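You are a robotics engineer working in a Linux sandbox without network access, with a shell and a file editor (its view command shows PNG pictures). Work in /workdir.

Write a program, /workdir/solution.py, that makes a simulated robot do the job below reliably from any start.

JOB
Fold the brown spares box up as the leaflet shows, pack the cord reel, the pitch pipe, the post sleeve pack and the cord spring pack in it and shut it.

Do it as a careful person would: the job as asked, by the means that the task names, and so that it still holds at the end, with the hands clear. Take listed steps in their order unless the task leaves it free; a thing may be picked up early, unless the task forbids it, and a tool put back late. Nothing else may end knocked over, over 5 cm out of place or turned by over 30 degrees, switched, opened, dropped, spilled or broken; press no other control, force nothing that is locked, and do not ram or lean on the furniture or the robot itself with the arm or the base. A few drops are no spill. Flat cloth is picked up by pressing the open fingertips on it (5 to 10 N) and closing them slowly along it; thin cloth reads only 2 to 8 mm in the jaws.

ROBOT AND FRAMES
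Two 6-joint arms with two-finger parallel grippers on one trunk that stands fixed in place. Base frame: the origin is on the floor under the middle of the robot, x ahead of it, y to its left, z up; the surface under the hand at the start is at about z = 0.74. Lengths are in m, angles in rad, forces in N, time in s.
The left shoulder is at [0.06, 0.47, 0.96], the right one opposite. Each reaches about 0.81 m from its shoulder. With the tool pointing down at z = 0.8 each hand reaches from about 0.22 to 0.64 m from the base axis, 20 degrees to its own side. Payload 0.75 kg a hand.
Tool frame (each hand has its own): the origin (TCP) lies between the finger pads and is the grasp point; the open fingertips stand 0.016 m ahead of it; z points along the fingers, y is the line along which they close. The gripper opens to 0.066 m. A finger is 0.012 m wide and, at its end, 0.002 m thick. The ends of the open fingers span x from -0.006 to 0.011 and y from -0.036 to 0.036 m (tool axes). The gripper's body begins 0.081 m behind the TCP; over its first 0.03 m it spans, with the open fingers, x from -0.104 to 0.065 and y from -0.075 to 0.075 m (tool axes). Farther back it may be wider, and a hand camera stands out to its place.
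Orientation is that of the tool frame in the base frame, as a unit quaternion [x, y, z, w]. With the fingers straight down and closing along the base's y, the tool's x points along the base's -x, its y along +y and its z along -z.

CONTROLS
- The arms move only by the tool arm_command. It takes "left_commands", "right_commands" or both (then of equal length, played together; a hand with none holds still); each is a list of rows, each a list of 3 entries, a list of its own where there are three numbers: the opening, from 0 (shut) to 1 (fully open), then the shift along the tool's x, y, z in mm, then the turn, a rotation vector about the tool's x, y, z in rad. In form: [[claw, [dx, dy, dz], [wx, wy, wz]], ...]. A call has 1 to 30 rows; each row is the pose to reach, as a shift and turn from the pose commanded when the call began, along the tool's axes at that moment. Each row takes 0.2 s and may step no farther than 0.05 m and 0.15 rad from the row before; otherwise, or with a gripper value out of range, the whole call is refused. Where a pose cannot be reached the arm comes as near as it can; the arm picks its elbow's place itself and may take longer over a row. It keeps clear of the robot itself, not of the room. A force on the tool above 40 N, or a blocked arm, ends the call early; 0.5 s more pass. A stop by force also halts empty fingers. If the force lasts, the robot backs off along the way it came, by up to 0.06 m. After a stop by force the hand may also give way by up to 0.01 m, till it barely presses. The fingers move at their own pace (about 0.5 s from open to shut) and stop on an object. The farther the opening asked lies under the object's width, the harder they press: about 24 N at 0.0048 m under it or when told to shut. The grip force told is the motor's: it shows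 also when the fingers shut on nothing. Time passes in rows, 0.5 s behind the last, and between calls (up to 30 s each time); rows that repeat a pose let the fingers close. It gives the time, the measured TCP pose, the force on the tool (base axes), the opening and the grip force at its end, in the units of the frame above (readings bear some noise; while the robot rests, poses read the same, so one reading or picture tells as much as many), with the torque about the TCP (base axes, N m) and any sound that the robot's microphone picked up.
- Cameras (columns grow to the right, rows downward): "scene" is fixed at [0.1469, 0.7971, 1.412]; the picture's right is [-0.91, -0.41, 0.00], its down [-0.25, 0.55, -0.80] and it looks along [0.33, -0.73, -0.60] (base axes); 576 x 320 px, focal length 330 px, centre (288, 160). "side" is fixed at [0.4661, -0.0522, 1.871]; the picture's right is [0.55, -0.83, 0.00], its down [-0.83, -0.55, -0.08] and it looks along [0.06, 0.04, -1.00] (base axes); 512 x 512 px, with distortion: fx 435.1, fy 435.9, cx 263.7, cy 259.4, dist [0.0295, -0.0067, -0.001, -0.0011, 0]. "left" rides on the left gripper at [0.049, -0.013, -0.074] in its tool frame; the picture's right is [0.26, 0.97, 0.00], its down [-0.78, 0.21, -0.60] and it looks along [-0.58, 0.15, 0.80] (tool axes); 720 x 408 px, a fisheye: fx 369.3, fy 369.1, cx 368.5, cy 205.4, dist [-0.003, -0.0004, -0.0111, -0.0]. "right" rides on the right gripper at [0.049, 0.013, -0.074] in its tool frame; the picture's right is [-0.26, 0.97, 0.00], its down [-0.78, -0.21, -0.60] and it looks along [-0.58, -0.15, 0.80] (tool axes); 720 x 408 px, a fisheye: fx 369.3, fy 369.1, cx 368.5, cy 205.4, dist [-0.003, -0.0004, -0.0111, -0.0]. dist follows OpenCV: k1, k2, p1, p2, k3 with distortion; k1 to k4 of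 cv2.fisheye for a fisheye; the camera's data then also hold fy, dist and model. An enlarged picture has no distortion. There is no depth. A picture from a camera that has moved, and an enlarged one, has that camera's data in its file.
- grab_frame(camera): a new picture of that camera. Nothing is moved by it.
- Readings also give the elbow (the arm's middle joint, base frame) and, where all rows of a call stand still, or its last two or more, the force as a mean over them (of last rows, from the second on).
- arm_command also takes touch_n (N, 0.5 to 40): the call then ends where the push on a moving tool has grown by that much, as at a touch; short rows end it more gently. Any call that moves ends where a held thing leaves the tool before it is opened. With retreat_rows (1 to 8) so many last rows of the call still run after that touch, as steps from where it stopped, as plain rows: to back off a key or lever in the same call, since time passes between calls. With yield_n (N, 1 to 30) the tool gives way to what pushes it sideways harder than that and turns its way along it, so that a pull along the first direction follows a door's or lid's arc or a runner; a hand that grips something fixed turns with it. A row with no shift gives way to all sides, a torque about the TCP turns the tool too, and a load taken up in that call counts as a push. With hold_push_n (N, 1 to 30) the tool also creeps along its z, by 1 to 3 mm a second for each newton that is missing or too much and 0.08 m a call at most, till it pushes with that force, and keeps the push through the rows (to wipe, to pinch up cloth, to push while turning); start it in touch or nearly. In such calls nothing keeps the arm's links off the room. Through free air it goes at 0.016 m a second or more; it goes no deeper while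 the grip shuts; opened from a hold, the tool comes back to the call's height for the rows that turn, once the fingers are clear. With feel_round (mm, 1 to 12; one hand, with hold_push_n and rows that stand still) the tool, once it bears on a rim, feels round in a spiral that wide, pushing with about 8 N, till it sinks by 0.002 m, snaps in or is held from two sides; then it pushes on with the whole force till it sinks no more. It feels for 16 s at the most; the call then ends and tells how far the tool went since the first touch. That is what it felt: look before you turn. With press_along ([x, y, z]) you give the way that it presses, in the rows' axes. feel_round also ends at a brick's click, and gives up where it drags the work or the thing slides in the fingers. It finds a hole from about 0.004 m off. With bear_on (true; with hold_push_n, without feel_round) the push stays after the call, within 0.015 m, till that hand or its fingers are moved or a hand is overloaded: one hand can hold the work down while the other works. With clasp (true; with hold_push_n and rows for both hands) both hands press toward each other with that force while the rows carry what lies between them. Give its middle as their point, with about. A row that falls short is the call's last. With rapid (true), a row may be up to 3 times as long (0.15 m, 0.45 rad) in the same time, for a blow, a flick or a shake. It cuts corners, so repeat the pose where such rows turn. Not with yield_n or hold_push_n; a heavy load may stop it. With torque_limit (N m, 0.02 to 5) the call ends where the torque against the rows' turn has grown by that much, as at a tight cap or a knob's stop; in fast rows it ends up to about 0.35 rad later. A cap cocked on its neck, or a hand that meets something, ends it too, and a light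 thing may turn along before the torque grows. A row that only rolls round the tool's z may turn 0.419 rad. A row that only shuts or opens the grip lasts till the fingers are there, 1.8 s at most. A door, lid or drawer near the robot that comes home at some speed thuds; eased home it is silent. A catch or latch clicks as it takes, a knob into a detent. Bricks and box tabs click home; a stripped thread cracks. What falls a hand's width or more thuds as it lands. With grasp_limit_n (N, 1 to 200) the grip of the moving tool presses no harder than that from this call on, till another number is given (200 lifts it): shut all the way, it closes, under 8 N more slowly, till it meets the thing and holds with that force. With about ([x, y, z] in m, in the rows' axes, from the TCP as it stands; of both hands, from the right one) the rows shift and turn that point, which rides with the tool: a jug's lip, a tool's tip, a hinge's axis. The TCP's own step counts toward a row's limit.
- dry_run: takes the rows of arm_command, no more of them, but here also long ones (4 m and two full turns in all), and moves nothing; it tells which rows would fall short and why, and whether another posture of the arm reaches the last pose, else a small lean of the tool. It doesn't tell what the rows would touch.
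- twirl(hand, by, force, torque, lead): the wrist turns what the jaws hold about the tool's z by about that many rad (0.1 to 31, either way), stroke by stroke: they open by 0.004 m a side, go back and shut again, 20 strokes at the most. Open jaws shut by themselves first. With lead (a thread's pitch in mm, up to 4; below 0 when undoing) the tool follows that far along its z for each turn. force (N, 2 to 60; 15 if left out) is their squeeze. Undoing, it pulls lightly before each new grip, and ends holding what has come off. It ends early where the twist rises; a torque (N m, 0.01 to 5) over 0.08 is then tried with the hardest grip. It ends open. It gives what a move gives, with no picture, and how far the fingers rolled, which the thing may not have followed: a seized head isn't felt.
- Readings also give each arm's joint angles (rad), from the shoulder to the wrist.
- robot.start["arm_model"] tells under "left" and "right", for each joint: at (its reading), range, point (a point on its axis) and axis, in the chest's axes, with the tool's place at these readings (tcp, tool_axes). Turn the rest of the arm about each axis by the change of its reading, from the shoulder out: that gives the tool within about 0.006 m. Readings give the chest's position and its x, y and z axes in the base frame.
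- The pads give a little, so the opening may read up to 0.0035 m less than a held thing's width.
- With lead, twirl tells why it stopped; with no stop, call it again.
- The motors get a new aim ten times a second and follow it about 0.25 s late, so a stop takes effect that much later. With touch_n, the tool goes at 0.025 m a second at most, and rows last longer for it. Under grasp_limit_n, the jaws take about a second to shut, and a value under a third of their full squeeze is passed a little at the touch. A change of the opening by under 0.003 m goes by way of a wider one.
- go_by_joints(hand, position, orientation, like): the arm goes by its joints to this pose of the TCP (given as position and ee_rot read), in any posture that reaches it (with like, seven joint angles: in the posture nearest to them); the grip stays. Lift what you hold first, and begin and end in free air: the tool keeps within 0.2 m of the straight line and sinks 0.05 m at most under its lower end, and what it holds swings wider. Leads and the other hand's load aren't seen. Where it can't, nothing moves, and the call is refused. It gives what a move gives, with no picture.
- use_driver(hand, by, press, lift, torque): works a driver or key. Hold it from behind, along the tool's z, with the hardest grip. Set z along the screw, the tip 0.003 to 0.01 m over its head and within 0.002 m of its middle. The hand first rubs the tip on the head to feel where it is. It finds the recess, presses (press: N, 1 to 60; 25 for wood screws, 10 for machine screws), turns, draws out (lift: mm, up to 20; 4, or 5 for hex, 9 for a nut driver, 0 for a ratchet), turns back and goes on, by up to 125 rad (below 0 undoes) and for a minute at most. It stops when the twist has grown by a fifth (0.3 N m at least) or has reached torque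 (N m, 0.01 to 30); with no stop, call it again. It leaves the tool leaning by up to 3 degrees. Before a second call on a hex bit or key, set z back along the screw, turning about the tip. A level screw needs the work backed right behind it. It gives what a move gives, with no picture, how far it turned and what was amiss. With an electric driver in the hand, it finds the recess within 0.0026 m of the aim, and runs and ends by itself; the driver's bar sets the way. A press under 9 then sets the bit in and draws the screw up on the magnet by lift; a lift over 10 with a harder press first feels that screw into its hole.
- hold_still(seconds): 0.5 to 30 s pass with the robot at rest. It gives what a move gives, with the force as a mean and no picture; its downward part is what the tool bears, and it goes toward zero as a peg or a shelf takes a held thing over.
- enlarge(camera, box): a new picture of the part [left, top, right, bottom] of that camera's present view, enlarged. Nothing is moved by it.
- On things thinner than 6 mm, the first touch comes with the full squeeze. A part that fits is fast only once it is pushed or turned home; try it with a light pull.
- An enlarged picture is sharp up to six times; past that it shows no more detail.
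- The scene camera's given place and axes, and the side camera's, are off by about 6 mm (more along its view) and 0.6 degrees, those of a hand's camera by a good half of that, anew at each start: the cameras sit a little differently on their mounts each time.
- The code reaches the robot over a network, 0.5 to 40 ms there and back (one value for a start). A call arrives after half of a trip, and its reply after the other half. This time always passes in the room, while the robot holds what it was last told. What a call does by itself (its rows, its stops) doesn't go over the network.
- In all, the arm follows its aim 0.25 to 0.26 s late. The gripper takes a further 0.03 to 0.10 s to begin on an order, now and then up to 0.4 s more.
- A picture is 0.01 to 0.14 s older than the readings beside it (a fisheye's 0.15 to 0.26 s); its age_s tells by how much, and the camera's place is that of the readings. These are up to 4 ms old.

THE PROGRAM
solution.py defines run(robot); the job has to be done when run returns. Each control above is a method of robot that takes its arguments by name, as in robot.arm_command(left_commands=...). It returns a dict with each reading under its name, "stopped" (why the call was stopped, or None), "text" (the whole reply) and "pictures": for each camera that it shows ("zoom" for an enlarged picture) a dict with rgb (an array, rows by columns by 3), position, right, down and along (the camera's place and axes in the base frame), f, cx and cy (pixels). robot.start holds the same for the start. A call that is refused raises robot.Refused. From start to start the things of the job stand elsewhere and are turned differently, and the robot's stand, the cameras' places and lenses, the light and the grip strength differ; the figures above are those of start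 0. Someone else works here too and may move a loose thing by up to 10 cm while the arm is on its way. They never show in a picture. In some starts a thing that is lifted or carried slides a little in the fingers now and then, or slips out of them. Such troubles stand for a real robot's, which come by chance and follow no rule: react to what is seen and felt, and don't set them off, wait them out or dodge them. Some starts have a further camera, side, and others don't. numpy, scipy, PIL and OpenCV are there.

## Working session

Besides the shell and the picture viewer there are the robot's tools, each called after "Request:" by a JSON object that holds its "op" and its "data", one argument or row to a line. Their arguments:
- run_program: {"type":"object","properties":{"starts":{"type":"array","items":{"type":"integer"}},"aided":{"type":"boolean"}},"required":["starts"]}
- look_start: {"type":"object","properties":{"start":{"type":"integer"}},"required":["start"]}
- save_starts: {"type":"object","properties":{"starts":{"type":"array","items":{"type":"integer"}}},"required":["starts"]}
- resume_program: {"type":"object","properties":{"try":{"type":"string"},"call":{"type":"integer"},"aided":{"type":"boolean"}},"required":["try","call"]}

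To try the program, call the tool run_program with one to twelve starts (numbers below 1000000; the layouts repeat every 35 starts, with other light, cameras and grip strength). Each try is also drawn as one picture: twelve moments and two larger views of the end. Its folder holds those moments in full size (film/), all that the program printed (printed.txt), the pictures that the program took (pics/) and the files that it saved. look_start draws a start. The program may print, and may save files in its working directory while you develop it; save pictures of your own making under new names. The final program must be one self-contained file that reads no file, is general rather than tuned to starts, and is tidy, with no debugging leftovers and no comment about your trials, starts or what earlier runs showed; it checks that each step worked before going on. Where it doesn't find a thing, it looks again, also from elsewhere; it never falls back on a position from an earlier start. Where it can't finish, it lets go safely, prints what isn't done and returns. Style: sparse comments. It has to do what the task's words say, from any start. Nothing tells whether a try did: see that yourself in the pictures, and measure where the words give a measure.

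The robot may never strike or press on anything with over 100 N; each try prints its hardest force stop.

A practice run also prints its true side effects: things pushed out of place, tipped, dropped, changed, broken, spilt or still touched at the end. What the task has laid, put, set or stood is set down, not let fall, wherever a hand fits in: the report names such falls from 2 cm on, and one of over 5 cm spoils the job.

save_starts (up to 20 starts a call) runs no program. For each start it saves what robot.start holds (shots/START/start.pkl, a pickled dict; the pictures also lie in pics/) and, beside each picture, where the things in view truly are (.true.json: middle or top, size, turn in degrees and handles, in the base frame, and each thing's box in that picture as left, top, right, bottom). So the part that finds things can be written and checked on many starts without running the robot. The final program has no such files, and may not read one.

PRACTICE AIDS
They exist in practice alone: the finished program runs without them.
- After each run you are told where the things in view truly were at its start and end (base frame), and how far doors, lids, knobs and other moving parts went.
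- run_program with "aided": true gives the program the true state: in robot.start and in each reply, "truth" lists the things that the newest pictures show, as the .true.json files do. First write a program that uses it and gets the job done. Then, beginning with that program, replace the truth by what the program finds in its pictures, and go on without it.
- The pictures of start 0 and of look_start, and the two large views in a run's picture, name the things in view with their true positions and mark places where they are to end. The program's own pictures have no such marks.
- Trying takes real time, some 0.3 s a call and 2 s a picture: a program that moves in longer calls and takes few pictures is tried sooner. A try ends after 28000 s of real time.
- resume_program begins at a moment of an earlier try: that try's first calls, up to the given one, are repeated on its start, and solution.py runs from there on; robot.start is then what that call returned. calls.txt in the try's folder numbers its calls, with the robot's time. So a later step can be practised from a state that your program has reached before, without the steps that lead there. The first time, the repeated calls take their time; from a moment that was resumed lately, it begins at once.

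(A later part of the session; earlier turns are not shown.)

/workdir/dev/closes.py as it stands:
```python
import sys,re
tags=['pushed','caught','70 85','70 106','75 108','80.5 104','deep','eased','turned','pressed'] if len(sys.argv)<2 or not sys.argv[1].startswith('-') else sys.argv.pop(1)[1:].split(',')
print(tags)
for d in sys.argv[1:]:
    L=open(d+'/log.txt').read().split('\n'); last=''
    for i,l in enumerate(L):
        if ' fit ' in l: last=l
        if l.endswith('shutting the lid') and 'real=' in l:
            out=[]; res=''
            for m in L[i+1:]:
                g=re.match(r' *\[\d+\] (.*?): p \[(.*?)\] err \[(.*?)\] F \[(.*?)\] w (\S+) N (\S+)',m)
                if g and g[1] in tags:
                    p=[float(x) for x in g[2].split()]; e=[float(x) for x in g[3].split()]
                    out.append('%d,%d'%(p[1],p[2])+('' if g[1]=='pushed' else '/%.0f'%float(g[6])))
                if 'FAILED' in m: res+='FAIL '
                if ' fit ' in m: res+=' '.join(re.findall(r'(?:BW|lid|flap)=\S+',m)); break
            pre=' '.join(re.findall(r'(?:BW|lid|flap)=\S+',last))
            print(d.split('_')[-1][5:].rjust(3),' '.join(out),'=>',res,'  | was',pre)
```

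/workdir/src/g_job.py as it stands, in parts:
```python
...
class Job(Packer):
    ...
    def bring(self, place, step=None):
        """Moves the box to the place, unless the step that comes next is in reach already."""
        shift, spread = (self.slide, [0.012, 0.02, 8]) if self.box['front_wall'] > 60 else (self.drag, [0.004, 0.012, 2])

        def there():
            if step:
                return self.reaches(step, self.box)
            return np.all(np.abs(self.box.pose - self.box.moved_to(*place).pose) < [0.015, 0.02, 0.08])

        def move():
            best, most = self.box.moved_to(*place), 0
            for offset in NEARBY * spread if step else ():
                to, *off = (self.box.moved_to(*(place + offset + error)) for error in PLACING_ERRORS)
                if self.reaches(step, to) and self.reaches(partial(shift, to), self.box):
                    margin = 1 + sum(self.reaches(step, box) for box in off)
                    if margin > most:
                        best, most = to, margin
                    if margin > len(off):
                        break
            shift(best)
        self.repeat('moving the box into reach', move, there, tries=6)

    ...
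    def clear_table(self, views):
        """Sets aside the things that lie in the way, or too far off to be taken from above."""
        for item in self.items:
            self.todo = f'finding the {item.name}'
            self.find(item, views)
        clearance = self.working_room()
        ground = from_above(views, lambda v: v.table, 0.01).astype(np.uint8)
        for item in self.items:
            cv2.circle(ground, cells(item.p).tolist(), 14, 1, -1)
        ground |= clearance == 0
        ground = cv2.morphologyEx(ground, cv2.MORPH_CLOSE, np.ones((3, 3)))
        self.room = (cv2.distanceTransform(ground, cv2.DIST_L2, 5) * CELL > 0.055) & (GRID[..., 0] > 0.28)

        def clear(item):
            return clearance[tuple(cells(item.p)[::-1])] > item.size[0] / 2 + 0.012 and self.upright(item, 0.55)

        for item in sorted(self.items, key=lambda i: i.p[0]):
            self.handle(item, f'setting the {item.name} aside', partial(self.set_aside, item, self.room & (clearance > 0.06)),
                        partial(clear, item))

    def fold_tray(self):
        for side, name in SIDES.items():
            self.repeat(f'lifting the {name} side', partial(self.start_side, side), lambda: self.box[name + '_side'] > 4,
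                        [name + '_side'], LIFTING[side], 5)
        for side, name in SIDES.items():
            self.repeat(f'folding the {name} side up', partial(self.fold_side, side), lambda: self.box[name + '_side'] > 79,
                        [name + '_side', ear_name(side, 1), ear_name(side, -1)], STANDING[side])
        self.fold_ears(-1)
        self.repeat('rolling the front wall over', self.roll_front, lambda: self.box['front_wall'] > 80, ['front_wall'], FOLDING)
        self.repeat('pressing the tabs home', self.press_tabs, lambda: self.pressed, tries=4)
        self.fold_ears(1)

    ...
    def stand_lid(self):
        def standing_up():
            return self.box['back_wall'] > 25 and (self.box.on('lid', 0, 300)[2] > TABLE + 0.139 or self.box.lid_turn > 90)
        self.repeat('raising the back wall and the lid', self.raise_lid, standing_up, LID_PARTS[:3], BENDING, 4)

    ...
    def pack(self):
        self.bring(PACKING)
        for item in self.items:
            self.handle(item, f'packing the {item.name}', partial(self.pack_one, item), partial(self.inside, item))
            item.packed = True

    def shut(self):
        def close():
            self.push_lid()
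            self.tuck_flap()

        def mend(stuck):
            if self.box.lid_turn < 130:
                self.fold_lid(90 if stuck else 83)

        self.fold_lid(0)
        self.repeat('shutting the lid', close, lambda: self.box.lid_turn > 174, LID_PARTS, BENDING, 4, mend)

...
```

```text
truly, at the start (base frame, m): brown spares box middle [0.407, 0.195, 0.741], turned 176.0 degrees; cord reel middle [0.41, 0.444, 0.751], turned 10.0 degrees; brown spares box inside top [0.407, 0.194, 0.743], turned 176.0 degrees; pitch pipe middle [0.448, 0.561, 0.749], turned 109.0 degrees; post sleeve pack middle [0.427, -0.358, 0.75], turned 97.0 degrees; cord spring pack middle [0.451, -0.273, 0.749], turned -160.0 degrees; brown spares box lid middle [0.392, -0.024, 0.741], turned to 0.0 degrees (shut 90.0, open 0.0); brown spares box right lid wing middle [0.28, -0.019, 0.741], turned to 0.0 degrees (shut 90.0, open 0.0); brown spares box lid flap middle [0.385, -0.126, 0.741], turned to 0.0 degrees (shut 90.0, open 0.0); brown spares box back wall middle [0.399, 0.083, 0.741], turned to -0.0 degrees (shut 90.0, open 0.0); brown spares box left lid wing middle [0.503, -0.034, 0.741], turned to 0.0 degrees (shut 90.0, open 0.0); brown spares box right back ear middle [0.278, 0.092, 0.741], turned to 0.0 degrees (shut 90.0, open 0.0); brown spares box wall top middle [0.416, 0.336, 0.741], turned to -0.0 degrees (shut 90.0, open 0.0); brown spares box inner wall middle [0.418, 0.364, 0.741], turned to -0.0 degrees (shut 90.0, open 0.0); brown spares box front wall middle [0.414, 0.307, 0.741], turned to -0.0 degrees (shut 90.0, open 0.0); brown spares box left front ear middle [0.536, 0.299, 0.741], turned to -0.0 degrees (shut 90.0, open 0.0)
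truly, at the end (base frame, m): brown spares box middle [0.369, -0.012, 0.741], turned 174.0 degrees; cord reel middle [0.404, -0.044, 0.754], turned -106.0 degrees; brown spares box inside top [0.368, -0.013, 0.743], turned 174.0 degrees; pitch pipe middle [0.407, 0.017, 0.752], turned -48.0 degrees; post sleeve pack middle [0.319, -0.033, 0.753], turned -5.0 degrees; cord spring pack middle [0.329, 0.025, 0.752], turned 175.0 degrees; brown spares box wall top middle [0.377, 0.072, 0.793], turned to 87.7 degrees (shut 90.0, open 0.0); brown spares box lid flap middle [0.376, 0.063, 0.774], turned to 88.4 degrees (shut 90.0, open 0.0); brown spares box front wall middle [0.377, 0.075, 0.767], turned to 89.4 degrees (shut 90.0, open 0.0); brown spares box inner wall middle [0.376, 0.068, 0.768], turned to 91.4 degrees (shut 90.0, open 0.0); brown spares box left front ear middle [0.444, 0.065, 0.767], turned to 89.6 degrees (shut 90.0, open 0.0); brown spares box right front ear middle [0.31, 0.078, 0.766], turned to 89.6 degrees (shut 90.0, open 0.0); brown spares box back wall middle [0.36, -0.099, 0.767], turned to 87.7 degrees (shut 90.0, open 0.0); brown spares box lid middle [0.368, -0.019, 0.794], turned to 91.2 degrees (shut 90.0, open 0.0); brown spares box right back ear middle [0.294, -0.087, 0.766], turned to 92.6 degrees (shut 90.0, open 0.0); brown spares box left back ear middle [0.428, -0.1, 0.767], turned to 92.1 degrees (shut 90.0, open 0.0)
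truly, parts that move: brown spares box lid turns from 90 (shut) to 0 (open) degrees: 0 at the start, -0.1 to 91.2 on the way, 91.2 at the end; brown spares box right lid wing turns from 90 (shut) to 0 (open) degrees: 0 at the start, -0.4 to 161.3 on the way, 92.2 at the end; brown spares box lid flap turns from 90 (shut) to 0 (open) degrees: 0 at the start, -41.2 to 123.8 on the way, 88.4 at the end; brown spares box back wall turns from 90 (shut) to 0 (open) degrees: -0 at the start, -0.4 to 91.2 on the way, 87.7 at the end; brown spares box left lid wing turns from 90 (shut) to 0 (open) degrees: 0 at the start, 0 to 166.8 on the way, 99.3 at the end; brown spares box right back ear turns from 90 (shut) to 0 (open) degrees: 0 at the start, -55.1 to 161.6 on the way, 92.6 at the end; brown spares box wall top turns from 90 (shut) to 0 (open) degrees: -0 at the start, -0 to 97.8 on the way, 87.7 at the end; brown spares box inner wall turns from 90 (shut) to 0 (open) degrees: -0 at the start, -0 to 109.7 on the way, 91.4 at the end
done

start 63: the program ran to its end; ended at 1245 s after 790 calls; force stops 0; side effects: none; picture: runs/095_start63/film.png
truly, at the start (base frame, m): brown spares box middle [0.46, 0.054, 0.741], turned 149.0 degrees; cord reel middle [0.31, 0.288, 0.751], turned 38.0 degrees; brown spares box inside top [0.459, 0.053, 0.743], turned 149.0 degrees; pitch pipe middle [0.656, 0.354, 0.749], turned -20.0 degrees; post sleeve pack middle [0.551, -0.419, 0.75], turned 26.0 degrees; cord spring pack middle [0.411, -0.316, 0.749], turned -93.0 degrees; brown spares box lid middle [0.348, -0.134, 0.741], turned to 0.0 degrees (shut 90.0, open 0.0); brown spares box left lid wing middle [0.442, -0.194, 0.741], turned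 to 0.0 degrees (shut 90.0, open 0.0); brown spares box lid flap middle [0.295, -0.223, 0.741], turned to 0.0 degrees (shut 90.0, open 0.0); brown spares box right front ear middle [0.412, 0.213, 0.741], turned to -0.0 degrees (shut 90.0, open 0.0); brown spares box back wall middle [0.402, -0.042, 0.741], turned to -0.0 degrees (shut 90.0, open 0.0); brown spares box right side middle [0.355, 0.116, 0.741], turned to 0.0 degrees (shut 90.0, open 0.0); brown spares box left back ear middle [0.508, -0.104, 0.741], turned to 0.0 degrees (shut 90.0, open 0.0); brown spares box right lid wing middle [0.25, -0.08, 0.741], turned to 0.0 degrees (shut 90.0, open 0.0); brown spares box front wall middle [0.517, 0.151, 0.741], turned to -0.0 degrees (shut 90.0, open 0.0); brown spares box wall top middle [0.532, 0.175, 0.741], turned to -0.0 degrees (shut 90.0, open 0.0)
truly, at the end (base frame, m): brown spares box middle [0.381, -0.01, 0.741], turned 176.0 degrees; cord reel middle [0.417, -0.046, 0.754], turned -56.0 degrees; brown spares box inside top [0.381, -0.012, 0.743], turned 176.0 degrees; pitch pipe middle [0.42, 0.018, 0.752], turned -134.0 degrees; post sleeve pack middle [0.333, -0.039, 0.753], turned -4.0 degrees; cord spring pack middle [0.336, 0.02, 0.752], turned 176.0 degrees; brown spares box wall top middle [0.387, 0.073, 0.793], turned to 88.2 degrees (shut 90.0, open 0.0); brown spares box lid flap middle [0.386, 0.065, 0.775], turned to 88.5 degrees (shut 90.0, open 0.0); brown spares box front wall middle [0.387, 0.076, 0.767], turned to 89.4 degrees (shut 90.0, open 0.0); brown spares box inner wall middle [0.386, 0.069, 0.768], turned to 91.0 degrees (shut 90.0, open 0.0); brown spares box right front ear middle [0.32, 0.077, 0.767], turned to 89.6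 degrees (shut 90.0, open 0.0); brown spares box back wall middle [0.376, -0.098, 0.767], turned to 87.6 degrees (shut 90.0, open 0.0); brown spares box left front ear middle [0.454, 0.068, 0.767], turned to 89.6 degrees (shut 90.0, open 0.0); brown spares box lid middle [0.381, -0.017, 0.794], turned to 91.1 degrees (shut 90.0, open 0.0); brown spares box right back ear middle [0.308, -0.088, 0.767], turned to 91.7 degrees (shut 90.0, open 0.0); brown spares box left back ear middle [0.444, -0.097, 0.767], turned to 91.2 degrees (shut 90.0, open 0.0)
truly, parts that move: brown spares box lid turns from 90 (shut) to 0 (open) degrees: 0 at the start, -0.1 to 91.1 on the way, 91.1 at the end; brown spares box left lid wing turns from 90 (shut) to 0 (open) degrees: 0 at the start, 0 to 160.3 on the way, 92.7 at the end; brown spares box lid flap turns from 90 (shut) to 0 (open) degrees: 0 at the start, -40.5 to 123.1 on the way, 88.5 at the end; brown spares box right front ear turns from 90 (shut) to 0 (open) degrees: -0 at the start, -62.2 to 157.4 on the way, 89.6 at the end; brown spares box back wall turns from 90 (shut) to 0 (open) degrees: -0 at the start, -0.4 to 91.3 on the way, 87.6 at the end; brown spares box right side turns from 90 (shut) to 0 (open) degrees: 0 at the start, 0 to 155.9 on the way, 90.9 at the end; brown spares box left back ear turns from 90 (shut) to 0 (open) degrees: 0 at the start, -67.7 to 160.6 on the way, 91.2 at the end; brown spares box right lid wing turns from 90 (shut) to 0 (open) degrees: 0 at the start, 0 to 155.2 on the way, 92.6 at the end
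done

start 64: the program ran to its end; ended at 1142 s after 682 calls; force stops 0; side effects: none; picture: runs/095_start64/film.png
truly, at the start (base frame, m): brown spares box middle [0.397, -0.012, 0.741], turned -174.0 degrees; cord reel middle [0.438, 0.427, 0.751], turned -122.0 degrees; brown spares box inside top [0.397, -0.014, 0.743], turned -174.0 degrees; pitch pipe middle [0.322, 0.532, 0.749], turned -160.0 degrees; post sleeve pack middle [0.612, -0.311, 0.75], turned 175.0 degrees; cord spring pack middle [0.393, -0.422, 0.749], turned 151.0 degrees; brown spares box right back ear middle [0.287, -0.135, 0.741], turned to 0.0 degrees (shut 90.0, open 0.0); brown spares box back wall middle [0.408, -0.124, 0.741], turned to -0.0 degrees (shut 90.0, open 0.0); brown spares box right lid wing middle [0.308, -0.245, 0.741], turned to 0.0 degrees (shut 90.0, open 0.0); brown spares box right side middle [0.276, -0.024, 0.741], turned to 0.0 degrees (shut 90.0, open 0.0); brown spares box inner wall middle [0.38, 0.157, 0.741], turned to -0.0 degrees (shut 90.0, open 0.0); brown spares box lid middle [0.419, -0.23, 0.741], turned to 0.0 degrees (shut 90.0, open 0.0); brown spares box wall top middle [0.383, 0.128, 0.741], turned to -0.0 degrees (shut 90.0, open 0.0); brown spares box front wall middle [0.386, 0.1, 0.741], turned to -0.0 degrees (shut 90.0, open 0.0); brown spares box right front ear middle [0.264, 0.088, 0.741], turned to -0.0 degrees (shut 90.0, open 0.0); brown spares box left back ear middle [0.53, -0.111, 0.741], turned to 0.0 degrees (shut 90.0, open 0.0)
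truly, at the end (base frame, m): brown spares box middle [0.373, -0.009, 0.741], turned 174.0 degrees; cord reel middle [0.41, -0.045, 0.754], turned 126.0 degrees; brown spares box inside top [0.373, -0.011, 0.743], turned 174.0 degrees; pitch pipe middle [0.413, 0.016, 0.752], turned 62.0 degrees; post sleeve pack middle [0.323, -0.038, 0.753], turned -6.0 degrees; cord spring pack middle [0.331, 0.02, 0.752], turned -5.0 degrees; brown spares box wall top middle [0.382, 0.074, 0.793], turned to 87.3 degrees (shut 90.0, open 0.0); brown spares box lid flap middle [0.381, 0.065, 0.778], turned to 89.2 degrees (shut 90.0, open 0.0); brown spares box front wall middle [0.382, 0.077, 0.767], turned to 89.4 degrees (shut 90.0, open 0.0); brown spares box inner wall middle [0.381, 0.07, 0.768], turned to 91.9 degrees (shut 90.0, open 0.0); brown spares box back wall middle [0.364, -0.097, 0.767], turned to 87.6 degrees (shut 90.0, open 0.0); brown spares box right front ear middle [0.315, 0.08, 0.766], turned to 89.6 degrees (shut 90.0, open 0.0); brown spares box lid middle [0.372, -0.017, 0.796], turned to 90.2 degrees (shut 90.0, open 0.0); brown spares box left front ear middle [0.449, 0.067, 0.767], turned to 89.6 degrees (shut 90.0, open 0.0); brown spares box right back ear middle [0.298, -0.084, 0.766], turned to 92.8 degrees (shut 90.0, open 0.0); brown spares box left back ear middle [0.433, -0.098, 0.767], turned to 91.7 degrees (shut 90.0, open 0.0)
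truly, parts that move: brown spares box right back ear turns from 90 (shut) to 0 (open) degrees: 0 at the start, -65.6 to 160.6 on the way, 92.8 at the end; brown spares box back wall turns from 90 (shut) to 0 (open) degrees: -0 at the start, -0.1 to 91.2 on the way, 87.6 at the end; brown spares box right lid wing turns from 90 (shut) to 0 (open) degrees: 0 at the start, 0 to 164.8 on the way, 95.8 at the end; brown spares box right side turns from 90 (shut) to 0 (open) degrees: 0 at the start, 0 to 157 on the way, 91.2 at the end; brown spares box inner wall turns from 90 (shut) to 0 (open) degrees: -0 at the start, -0 to 110.5 on the way, 91.9 at the end; brown spares box lid turns from 90 (shut) to 0 (open) degrees: 0 at the start, -0.1 to 90.2 on the way, 90.2 at the end; brown spares box wall top turns from 90 (shut) to 0 (open) degrees: -0 at the start, -0 to 97.3 on the way, 87.3 at the end; brown spares box front wall turns from 90 (shut) to 0 (open) degrees: -0 at the start, -0 to 90.5 on the way, 89.4 at the end
done

start 65: the program ran to its end; ended at 1193 s after 711 calls; force stops 0; side effects: none; picture: runs/095_start65/film.png
truly, at the start (base frame, m): brown spares box middle [0.367, 0.064, 0.741], turned 168.0 degrees; cord reel middle [0.352, 0.578, 0.751], turned -100.0 degrees; brown spares box inside top [0.366, 0.062, 0.743], turned 168.0 degrees; pitch pipe middle [0.475, 0.287, 0.749], turned 168.0 degrees; post sleeve pack middle [0.684, -0.2, 0.75], turned 140.0 degrees; cord spring pack middle [0.531, -0.356, 0.749], turned 153.0 degrees; brown spares box left lid wing middle [0.43, -0.177, 0.741], turned to 0.0 degrees (shut 90.0, open 0.0); brown spares box lid middle [0.321, -0.151, 0.741], turned to 0.0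 degrees (shut 90.0, open 0.0); brown spares box left back ear middle [0.463, -0.071, 0.741], turned to 0.0 degrees (shut 90.0, open 0.0); brown spares box back wall middle [0.343, -0.046, 0.741], turned to -0.0 degrees (shut 90.0, open 0.0); brown spares box lid flap middle [0.3, -0.251, 0.741], turned to 0.0 degrees (shut 90.0, open 0.0); brown spares box right lid wing middle [0.211, -0.13, 0.741], turned to 0.0 degrees (shut 90.0, open 0.0); brown spares box inner wall middle [0.402, 0.23, 0.741], turned to -0.0 degrees (shut 90.0, open 0.0); brown spares box left side middle [0.486, 0.038, 0.741], turned to 0.0 degrees (shut 90.0, open 0.0); brown spares box wall top middle [0.396, 0.202, 0.741], turned to -0.0 degrees (shut 90.0, open 0.0); brown spares box front wall middle [0.39, 0.174, 0.741], turned to -0.0 degrees (shut 90.0, open 0.0)
truly, at the end (base frame, m): brown spares box middle [0.382, -0.001, 0.741], turned 173.0 degrees; cord reel middle [0.419, -0.037, 0.754], turned 102.0 degrees; brown spares box inside top [0.381, -0.003, 0.743], turned 173.0 degrees; pitch pipe middle [0.426, 0.025, 0.752], turned 73.0 degrees; post sleeve pack middle [0.34, -0.028, 0.753], turned -7.0 degrees; cord spring pack middle [0.337, 0.033, 0.752], turned -7.0 degrees; brown spares box wall top middle [0.392, 0.082, 0.793], turned to 87.9 degrees (shut 90.0, open 0.0); brown spares box lid flap middle [0.391, 0.073, 0.77], turned to 86.9 degrees (shut 90.0, open 0.0); brown spares box front wall middle [0.392, 0.085, 0.767], turned to 89.4 degrees (shut 90.0, open 0.0); brown spares box inner wall middle [0.391, 0.078, 0.768], turned to 91.3 degrees (shut 90.0, open 0.0); brown spares box back wall middle [0.371, -0.088, 0.767], turned to 87.6 degrees (shut 90.0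, open 0.0); brown spares box left front ear middle [0.459, 0.073, 0.767], turned to 89.6 degrees (shut 90.0, open 0.0); brown spares box right front ear middle [0.326, 0.09, 0.766], turned to 89.6 degrees (shut 90.0, open 0.0); brown spares box lid middle [0.381, -0.008, 0.792], turned to 92.8 degrees (shut 90.0, open 0.0); brown spares box left back ear middle [0.439, -0.092, 0.767], turned to 89.5 degrees (shut 90.0, open 0.0); brown spares box right back ear middle [0.304, -0.076, 0.766], turned to 89.5 degrees (shut 90.0, open 0.0)
truly, parts that move: brown spares box left lid wing turns from 90 (shut) to 0 (open) degrees: 0 at the start, -0.1 to 160.8 on the way, 95.8 at the end; brown spares box lid turns from 90 (shut) to 0 (open) degrees: 0 at the start, -0.1 to 92.8 on the way, 92.8 at the end; brown spares box left back ear turns from 90 (shut) to 0 (open) degrees: 0 at the start, -44 to 162 on the way, 89.5 at the end; brown spares box back wall turns from 90 (shut) to 0 (open) degrees: -0 at the start, -0.3 to 91.2 on the way, 87.6 at the end; brown spares box lid flap turns from 90 (shut) to 0 (open) degrees: 0 at the start, -40.5 to 123.3 on the way, 86.9 at the end; brown spares box right lid wing turns from 90 (shut) to 0 (open) degrees: 0 at the start, 0 to 167.2 on the way, 99.4 at the end; brown spares box inner wall turns from 90 (shut) to 0 (open) degrees: -0 at the start, -0 to 112.6 on the way, 91.3 at the end; brown spares box left side turns from 90 (shut) to 0 (open) degrees: 0 at the start, -0.1 to 151 on the way, 89.9 at the end
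done
```

```bash
cd /workdir; for d in runs/095_start*; do echo "== $(basename $d): $(grep -E '^\[[0-9]+\] t=' $d/log.txt | sed -E 's/^\[[0-9]+\] t=[0-9]+ real=[0-9]+ //' | sed 's/moving the box into reach/mv/; s/folding the //; s/lifting the /lift /; s/ in$//; s/packing the /p:/; s/setting the /a:/; s/ aside//; s/raising the back wall and the lid/raise/; s/pressing the tabs home/tabs/; s/rolling the front wall over/roll/; s/shutting the lid/shut/; s/ sleeve pack//; s/ spring pack/-spr/; s/ side up//;s/ side//; s/front ear/FE/; s/back ear/BE/; s/far /f/; s/near /n/' | uniq -c | awk '{c=$1; $1=""; printf "%s%s,", $0, (c>1?"*"c:"")}')"; grep -E "FAILED|again:|40 N" $d/log.txt | cut -c1-110; done
```

```text
== 095_start51:  a:post, a:cord reel, a:pitch pipe, lift far, lift near, far, near, fFE, nFE, roll, tabs, fBE, nBE, raise, fwing, nwing, flap, mv, p:cord reel, p:pitch pipe, p:post, p:cord-spr, mv, raise, flap, shut, END,
== 095_start52:  a:post*3, a:cord reel, a:cord-spr, a:pitch pipe, mv*3, lift far, lift near, mv, far, near, fFE, nFE, roll, tabs, fBE, nBE, mv, raise, fwing*2, nwing, flap, mv, p:cord reel, p:pitch pipe, p:post, p:cord-spr, mv, shut, fwing, nwing, shut, fwing, nwing, shut, END,
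  [41] FAILED: the post sleeve pack has moved
  [50] FAILED: the post sleeve pack has moved
    [348] again: p [54.0 -82.0 10.0] err [-1.1 -0.2 1.1] F [-10.0 -10.0 1.0] w 15.7 N 0 
  [707] FAILED: the lid does not go down between the sides
  [778] FAILED: the lid does not go down between the sides
== 095_start55:  a:cord-spr, mv*2, lift far, mv, lift near, far, near, fFE, nFE, roll, tabs, fBE, nBE, mv, raise, fwing, nwing, flap, mv, p:cord reel, p:pitch pipe, p:post*4, p:cord-spr, mv, shut, END,
  [550] FAILED: the post sleeve pack has moved
  [558] FAILED: the post sleeve pack is not where it was
== 095_start56:  a:pitch pipe, a:cord-spr, mv, lift far, mv, lift near, mv, far, near, fFE, nFE, mv, roll, tabs, fBE, nBE, raise, mv, fwing, nwing, flap, mv, p:cord reel*3, p:pitch pipe, p:post, p:cord-spr, mv, shut, END,
  [533] FAILED: the cord reel has moved
  [541] FAILED: the cord reel has moved
== 095_start57:  a:post*4, a:cord-spr, a:cord reel, mv*3, lift far, mv, lift near*2, far, near, fFE, nFE, mv, roll, tabs, fBE, nBE, raise, mv, fwing, nwing, flap, mv, p:cord reel, p:pitch pipe, p:post, p:cord-spr, mv, shut, END,
  [43] FAILED: the post sleeve pack has moved
  [52] FAILED: the post sleeve pack is not where it was
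  [74] FAILED: the post sleeve pack has moved
  [247] FAILED: the finger did not find the slit
== 095_start58:  a:post, mv, lift far, mv, lift near, far, near, fFE, nFE, roll, tabs, fBE, nBE, mv, raise, fwing, nwing*2, flap, mv, p:cord reel, p:pitch pipe, p:post, p:cord-spr, mv, shut, END,
== 095_start60:  a:cord-spr, mv*3, lift far, mv, lift near, far, near, fFE, nFE, roll, tabs, fBE, nBE, raise, mv, fwing, nwing, flap, mv, p:cord reel, p:pitch pipe, p:post, p:cord-spr, mv, shut*2, END,
== 095_start61:  a:cord-spr, a:post, a:pitch pipe*3, mv*3, lift far, lift near, mv, far, near, fFE, nFE, roll, tabs, fBE, nBE, mv, raise, fwing, nwing, flap, mv, p:cord reel, p:pitch pipe, p:post, p:cord-spr, mv, shut, END,
  [75] FAILED: the pitch pipe has moved
  [83] FAILED: the pitch pipe is not where it was
== 095_start62:  a:post, a:cord-spr, mv*2, lift far, lift near, mv, far, near, fFE, nFE, roll, tabs, fBE, nBE, mv, raise, fwing, nwing*2, flap, mv, p:cord reel, p:pitch pipe*3, p:post, p:cord-spr, mv, shut, END,
  [546] FAILED: the pitch pipe has moved
  [554] FAILED: the pitch pipe is not where it was
== 095_start63:  a:cord-spr, a:pitch pipe, mv*7, lift far, mv, lift near*2, far, near, fFE, nFE, roll, tabs, fBE, nBE, mv, raise, fwing, nwing*2, flap, mv, p:cord reel, p:pitch pipe, p:post, p:cord-spr, mv, shut, END,
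    [401] again: p [53.0 -77.0 9.0] err [-2.4 0.6 0.7] F [-2.0 -2.0 6.0] w 26.0 N 4 
== 095_start64:  a:cord-spr, a:cord reel, a:post*2, mv*2, lift far, mv, lift near, far, near, fFE, nFE, roll, tabs, fBE, nBE, raise, mv, fwing*2, nwing, flap, mv, p:cord reel, p:pitch pipe, p:post, p:cord-spr, mv, shut, END,
  [72] FAILED: the post sleeve pack has moved
  [80] FAILED: the post sleeve pack has moved
    [298] again: p [54.0 -82.0 9.0] err [-1.2 0.7 0.8] F [-9.0 -7.0 2.0] w 14.1 N 1 
== 095_start65:  a:pitch pipe*2, a:post*2, mv, lift far, mv, lift near, far, near, fFE, nFE, roll, tabs, fBE, nBE, mv, raise, fwing, nwing, flap, mv, p:cord reel, p:pitch pipe, p:post, p:cord-spr, mv, shut*2, END,
  [39] FAILED: the pitch pipe has moved
```

```bash
cd /workdir; python3 dev/closes.py runs/095_start{52,60,65} 2>&1 | cut -c1-200; echo; grep -E "wing in|flat:|fit .*FWG|pushed|beside" runs/095_start52/log.txt | cut -c1-175 | head -42
```

```text
['pushed', 'caught', '70 85', '70 106', '75 108', '80.5 104', 'deep', 'eased', 'turned', 'pressed']
 52 67,65 => FAIL BW=42 lid=20(21) flap=72(70)   | was 
 52 69,63 => FAIL BW=41 lid=22(22) flap=73(72)   | was BW=35 lid=19(21) flap=75(72)
 52 61,65 35,75 -69,102/0 -54,99/1 -49,99/2 -51,85/2 -55,70/2 -55,70/2 -61,70/3 -63,72/0 -61,54/0 => BW=87(88) lid=88(92) flap=100(88)   | was BW=32 lid=21(21) flap=74(72)
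 60 63,65 35,76 -71,105/0 -55,98/0 -48,96/2 -50,85/2 -53,74/2 -54,73/3 -59,73/4 -61,78/0 -55,78/0 => BW=85(86) lid=80(80) flap=91(92)   | was 
 60 58,64 34,74 -70,107/0 -56,96/1 -50,96/2 -52,85/2 -56,73/1 -57,71/1 -62,69/1 -67,66/0 -63,55/0 => BW=87(88) lid=92(91) flap=88(88)   | was BW=85(86) lid=80(80) flap=91(92)
 65 60,67 36,75 -67,106/0 -55,96/2 -49,94/3 -51,85/3 -53,74/2 -54,73/3 -57,73/5 -59,77/10 -56,71/13 => BW=85(87) lid=84(84) flap=102(92)   | was 
 65 61,64 36,73 -69,106/0 -53,96/0 -43,96/0 -46,85/0 -50,73/0 -52,72/0 -64,66/0 -68,62/0 -63,54/0 => BW=86(88) lid=93(93) flap=88(87)   | was BW=85(87) lid=84(84) flap=102(92)

[459] t=707 real=1292 folding the far wing in
    [481] beside: p [82.0 183.0 136.0] err [0.2 0.5 -3.5] F [8.0 -4.0 -2.0] w 64.0 N 0 
    [484] flat: p [70.0 191.0 134.0] err [2.1 0.2 -0.5] F [-0.0 2.0 2.0] w 7.6 N 11 
  [494] t=785 fit [374.0 -13.7 170.8] err [-3.0 -1.7 0.1] BW=37 lid=19(20) flap=-17(-17) FWG=83(85) NW=0(1) n=397/481 mis=0.002
[494] t=785 real=1404 folding the far wing in
    [505] beside: p [82.0 186.0 134.0] err [0.1 0.9 -3.0] F [9.0 -4.0 -3.0] w 65.7 N 0 
    [508] flat: p [70.0 193.0 132.0] err [1.7 -0.3 0.2] F [3.0 -0.0 -1.0] w 9.1 N 7 
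  [518] t=838 fit [372.9 -11.2 169.7] err [-3.1 -1.2 0.2] BW=37 lid=17(19) flap=-15(-17) FWG=83(85) NW=-0(1) n=413/467 mis=0.002
[518] t=838 real=1477 folding the near wing in
    [540] beside: p [-84.0 190.0 133.0] err [-2.1 0.7 -2.2] F [-5.0 4.0 1.0] w 64.1 N 0 
    [543] flat: p [-71.0 198.0 127.0] err [-3.3 1.3 -2.6] F [-2.0 0.0 2.0] w 7.6 N 4 
  [553] t=917 fit [372.5 -7.2 168.7] err [-3.5 -1.2 0.0] BW=37 lid=18(20) flap=-18(-17) FWG=84(85) NW=90(91) n=426/508 mis=0.003
  [581] t=974 fit [369.9 -5.7 168.1] err [-3.1 -1.7 0.1] BW=29 lid=16(17) flap=72(70) FWG=84(85) NW=89(91) n=415/489 mis=0.003
    [706] pushed: p [6.0 67.0 65.0] err [6.3 10.2 -4.7] F [-7.0 24.0 11.0] w 0.0 N 18 
  [722] t=1185 fit [372.8 -15.8 173.0] err [-3.2 -1.8 0.3] BW=42 lid=20(21) flap=72(70) FWG=83(84) NW=89(91) n=453/500 mis=0.003
[722] t=1185 real=1909 folding the far wing in
    [734] beside: p [82.0 172.0 145.0] err [0.5 0.7 -1.3] F [9.0 -4.0 -2.0] w 65.8 N 0 
    [737] flat: p [72.0 182.0 142.0] err [3.5 3.2 0.1] F [-2.0 6.0 3.0] w 12.5 N 18 
  [747] t=1236 fit [369.2 -12.9 170.7] err [-3.8 -2.9 0.1] BW=41 lid=20(21) flap=74(72) FWG=84(86) NW=89(91) n=389/477 mis=0.003
[747] t=1236 real=2001 folding the near wing in
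    [755] beside: p [-83.0 175.0 143.0] err [-1.3 1.0 -1.2] F [-5.0 6.0 -0.0] w 65.8 N 0 
    [758] flat: p [-71.0 184.0 139.0] err [-2.6 2.4 -1.2] F [-4.0 3.0 4.0] w 20.3 N 23 
  [768] t=1283 fit [373.0 -9.9 171.2] err [-3.0 -1.9 -0.1] BW=35 lid=19(21) flap=75(72) FWG=84(86) NW=89(91) n=416/486 mis=0.003
    [777] pushed: p [11.0 69.0 63.0] err [10.7 11.5 -6.8] F [-7.0 28.0 13.0] w 0.0 N 18 
  [795] t=1329 fit [370.5 -13.9 170.3] err [-3.5 -1.9 -0.2] BW=41 lid=22(22) flap=73(72) FWG=83(84) NW=89(91) n=384/473 mis=0.002
[795] t=1329 real=2159 folding the far wing in
    [807] beside: p [82.0 172.0 144.0] err [1.0 0.6 -1.0] F [8.0 -4.0 -3.0] w 65.7 N 0 
    [810] flat: p [71.0 181.0 141.0] err [2.4 1.1 0.3] F [-2.0 4.0 1.0] w 9.9 N 13 
  [820] t=1380 fit [366.4 -9.7 168.3] err [-3.6 -1.7 0.3] BW=40 lid=20(21) flap=74(72) FWG=88(90) NW=89(91) n=383/466 mis=0.003
[820] t=1380 real=2250 folding the near wing in
    [831] beside: p [-82.0 177.0 142.0] err [-0.7 0.3 -0.4] F [-4.0 5.0 1.0] w 65.9 N 0 
    [834] flat: p [-71.0 187.0 136.0] err [-2.9 2.5 -2.2] F [-3.0 3.0 4.0] w 18.5 N 23 
  [844] t=1430 fit [367.9 -8.1 168.5] err [-4.1 -2.1 0.0] BW=32 lid=21(21) flap=74(72) FWG=88(89) NW=102(91) n=380/465 mis=0.005
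    [854] pushed: p [3.0 61.0 65.0] err [2.8 4.0 -4.6] F [-4.0 11.0 6.0] w 0.0 N 17 
    [855] pushed: p [0.0 35.0 75.0] err [0.4 0.7 -2.3] F [5.0 -6.0 -2.0] w 0.0 N 18 
  [877] t=1492 fit [370.8 -4.9 168.6] err [-3.2 0.1 -0.1] BW=87(88) lid=88(92) flap=100(88) FWG=90 NW=104 n=510/797 mis=0.005
```

```bash
cd /workdir; for n in 60 65; do echo == $n; sed -n '/shutting the lid/,$p' runs/095_start$n/log.txt | grep -E "fit |shutting|deep|eased|turned|pressed|free|caught|above|pushed" | cut -c1-150 | head -13; done; echo; grep -E "moving the box|fit " runs/095_start63/log.txt | head -16 | cut -c1-120
```

```text
== 60
[615] t=1008 real=1670 shutting the lid
    [624] near: misfit 0.012 shift [-7.2 -5.3 1.4] 36
    [626] pushed: p [2.0 63.0 65.0] err [2.2 5.2 -5.0] F [-5.0 11.0 7.0] w 0.0 N 26 
    [627] pushed: p [1.0 35.0 76.0] err [1.0 1.0 -1.8] F [5.0 -6.0 -1.0] w 0.0 N 26 
    [629] above: p [-0.0 -50.0 144.0] err [-0.3 -1.8 -0.1] F [10.0 10.0 -1.0] w 36.9 N 0 
    [630] caught: p [-0.0 -71.0 105.0] err [-0.0 -2.2 0.5] F [5.0 7.0 -0.0] w 36.9 N 0 
    [638] deep: p [-1.0 -54.0 73.0] err [-1.3 3.1 3.4] F [6.0 4.0 1.0] w 37.7 N 3 
    [639] eased: p [-3.0 -59.0 73.0] err [-2.9 1.9 2.4] F [8.0 10.0 4.0] w 38.2 N 4 
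    [640] turned: p [-2.0 -61.0 78.0] err [-2.1 2.9 7.7] F [-8.0 -6.0 15.0] w 37.2 N 0 
    [644] pressed: p [1.0 -55.0 78.0] err [1.4 6.9 23.6] F [-8.0 -6.0 26.0] w 36.9 N 0 
    [645] free: p [-1.0 -60.0 83.0] err [-1.2 -0.4 5.1] F [-2.0 -3.0 -4.0] w 36.9 N 0 
  [651] t=1069 fit [374.5 -4.8 173.3] err [0.5 -0.8 -0.2] BW=85(86) lid=80(80) flap=91(92) FWG=93 NBE=96(90) NW=79 n=350/474 mis=0.002
[651] t=1069 real=1752 shutting the lid
== 65
[637] t=1061 real=1703 shutting the lid
    [647] near: misfit 0.008 shift [-3.0 -1.2 1.1] 38
    [649] pushed: p [3.0 60.0 67.0] err [3.5 2.5 -2.8] F [-0.0 6.0 6.0] w 0.0 N 26 
    [650] pushed: p [0.0 36.0 75.0] err [0.1 1.6 -1.9] F [4.0 -5.0 -2.0] w 0.0 N 26 
    [653] above: p [-1.0 -48.0 143.0] err [-0.5 0.3 -0.1] F [-5.0 -4.0 1.0] w 37.1 N 0 
    [654] caught: p [-1.0 -67.0 106.0] err [-0.9 1.8 1.4] F [6.0 7.0 1.0] w 37.1 N 0 
    [662] deep: p [-0.0 -54.0 73.0] err [-0.4 3.0 2.6] F [3.0 1.0 1.0] w 38.1 N 3 
    [663] eased: p [-2.0 -57.0 73.0] err [-1.9 3.8 1.9] F [8.0 9.0 3.0] w 38.6 N 5 
    [664] turned: p [-1.0 -59.0 77.0] err [-1.1 4.5 6.8] F [-8.0 -7.0 15.0] w 40.3 N 10 
    [668] pressed: p [3.0 -56.0 71.0] err [2.6 5.9 16.9] F [-5.0 -7.0 23.0] w 41.0 N 13 
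    [669] free: p [-1.0 -57.0 79.0] err [-1.3 2.2 0.8] F [1.0 -0.0 -3.0] w 37.6 N 0 
  [675] t=1126 fit [375.9 -8.5 172.7] err [-4.1 1.5 -0.6] BW=85(87) lid=84(84) flap=102(92) FWG=99 NW=125 n=617/775 mis=0.003
[675] t=1126 real=1793 shutting the lid

[74] t=116 real=312 moving the box into reach
    [82] near: misfit 0.000 shift [0.4 -0.1 0.0] 185
  [95] t=138 fit [447.0 36.4 164.5] err [-3.0 -3.6 -0.4]  n=638/648 mis=0.001
[95] t=138 real=356 moving the box into reach
    [103] near: misfit 0.000 shift [-0.9 0.3 0.0] 128
  [114] t=159 fit [442.0 32.3 172.9] err [-3.0 -2.7 -0.4]  n=649/657 mis=0.001
[114] t=159 real=393 moving the box into reach
    [120] near: misfit 0.000 shift [-0.6 0.5 0.0] 116
  [130] t=176 fit [438.1 29.1 175.6] err [-2.9 -2.9 -0.6]  n=646/653 mis=0.001
[130] t=176 real=426 moving the box into reach
    [138] near: misfit 0.000 shift [-0.9 0.1 -0.0] 114
  [148] t=196 fit [431.3 27.5 176.4] err [-2.7 -2.5 -0.7]  n=635/644 mis=0.002
[148] t=196 real=461 moving the box into reach
    [156] near: misfit 0.000 shift [-1.4 0.1 0.1] 109
  [166] t=215 fit [429.9 27.9 177.3] err [-3.1 -3.1 -0.6]  n=640/652 mis=0.002
[166] t=215 real=497 moving the box into reach
```

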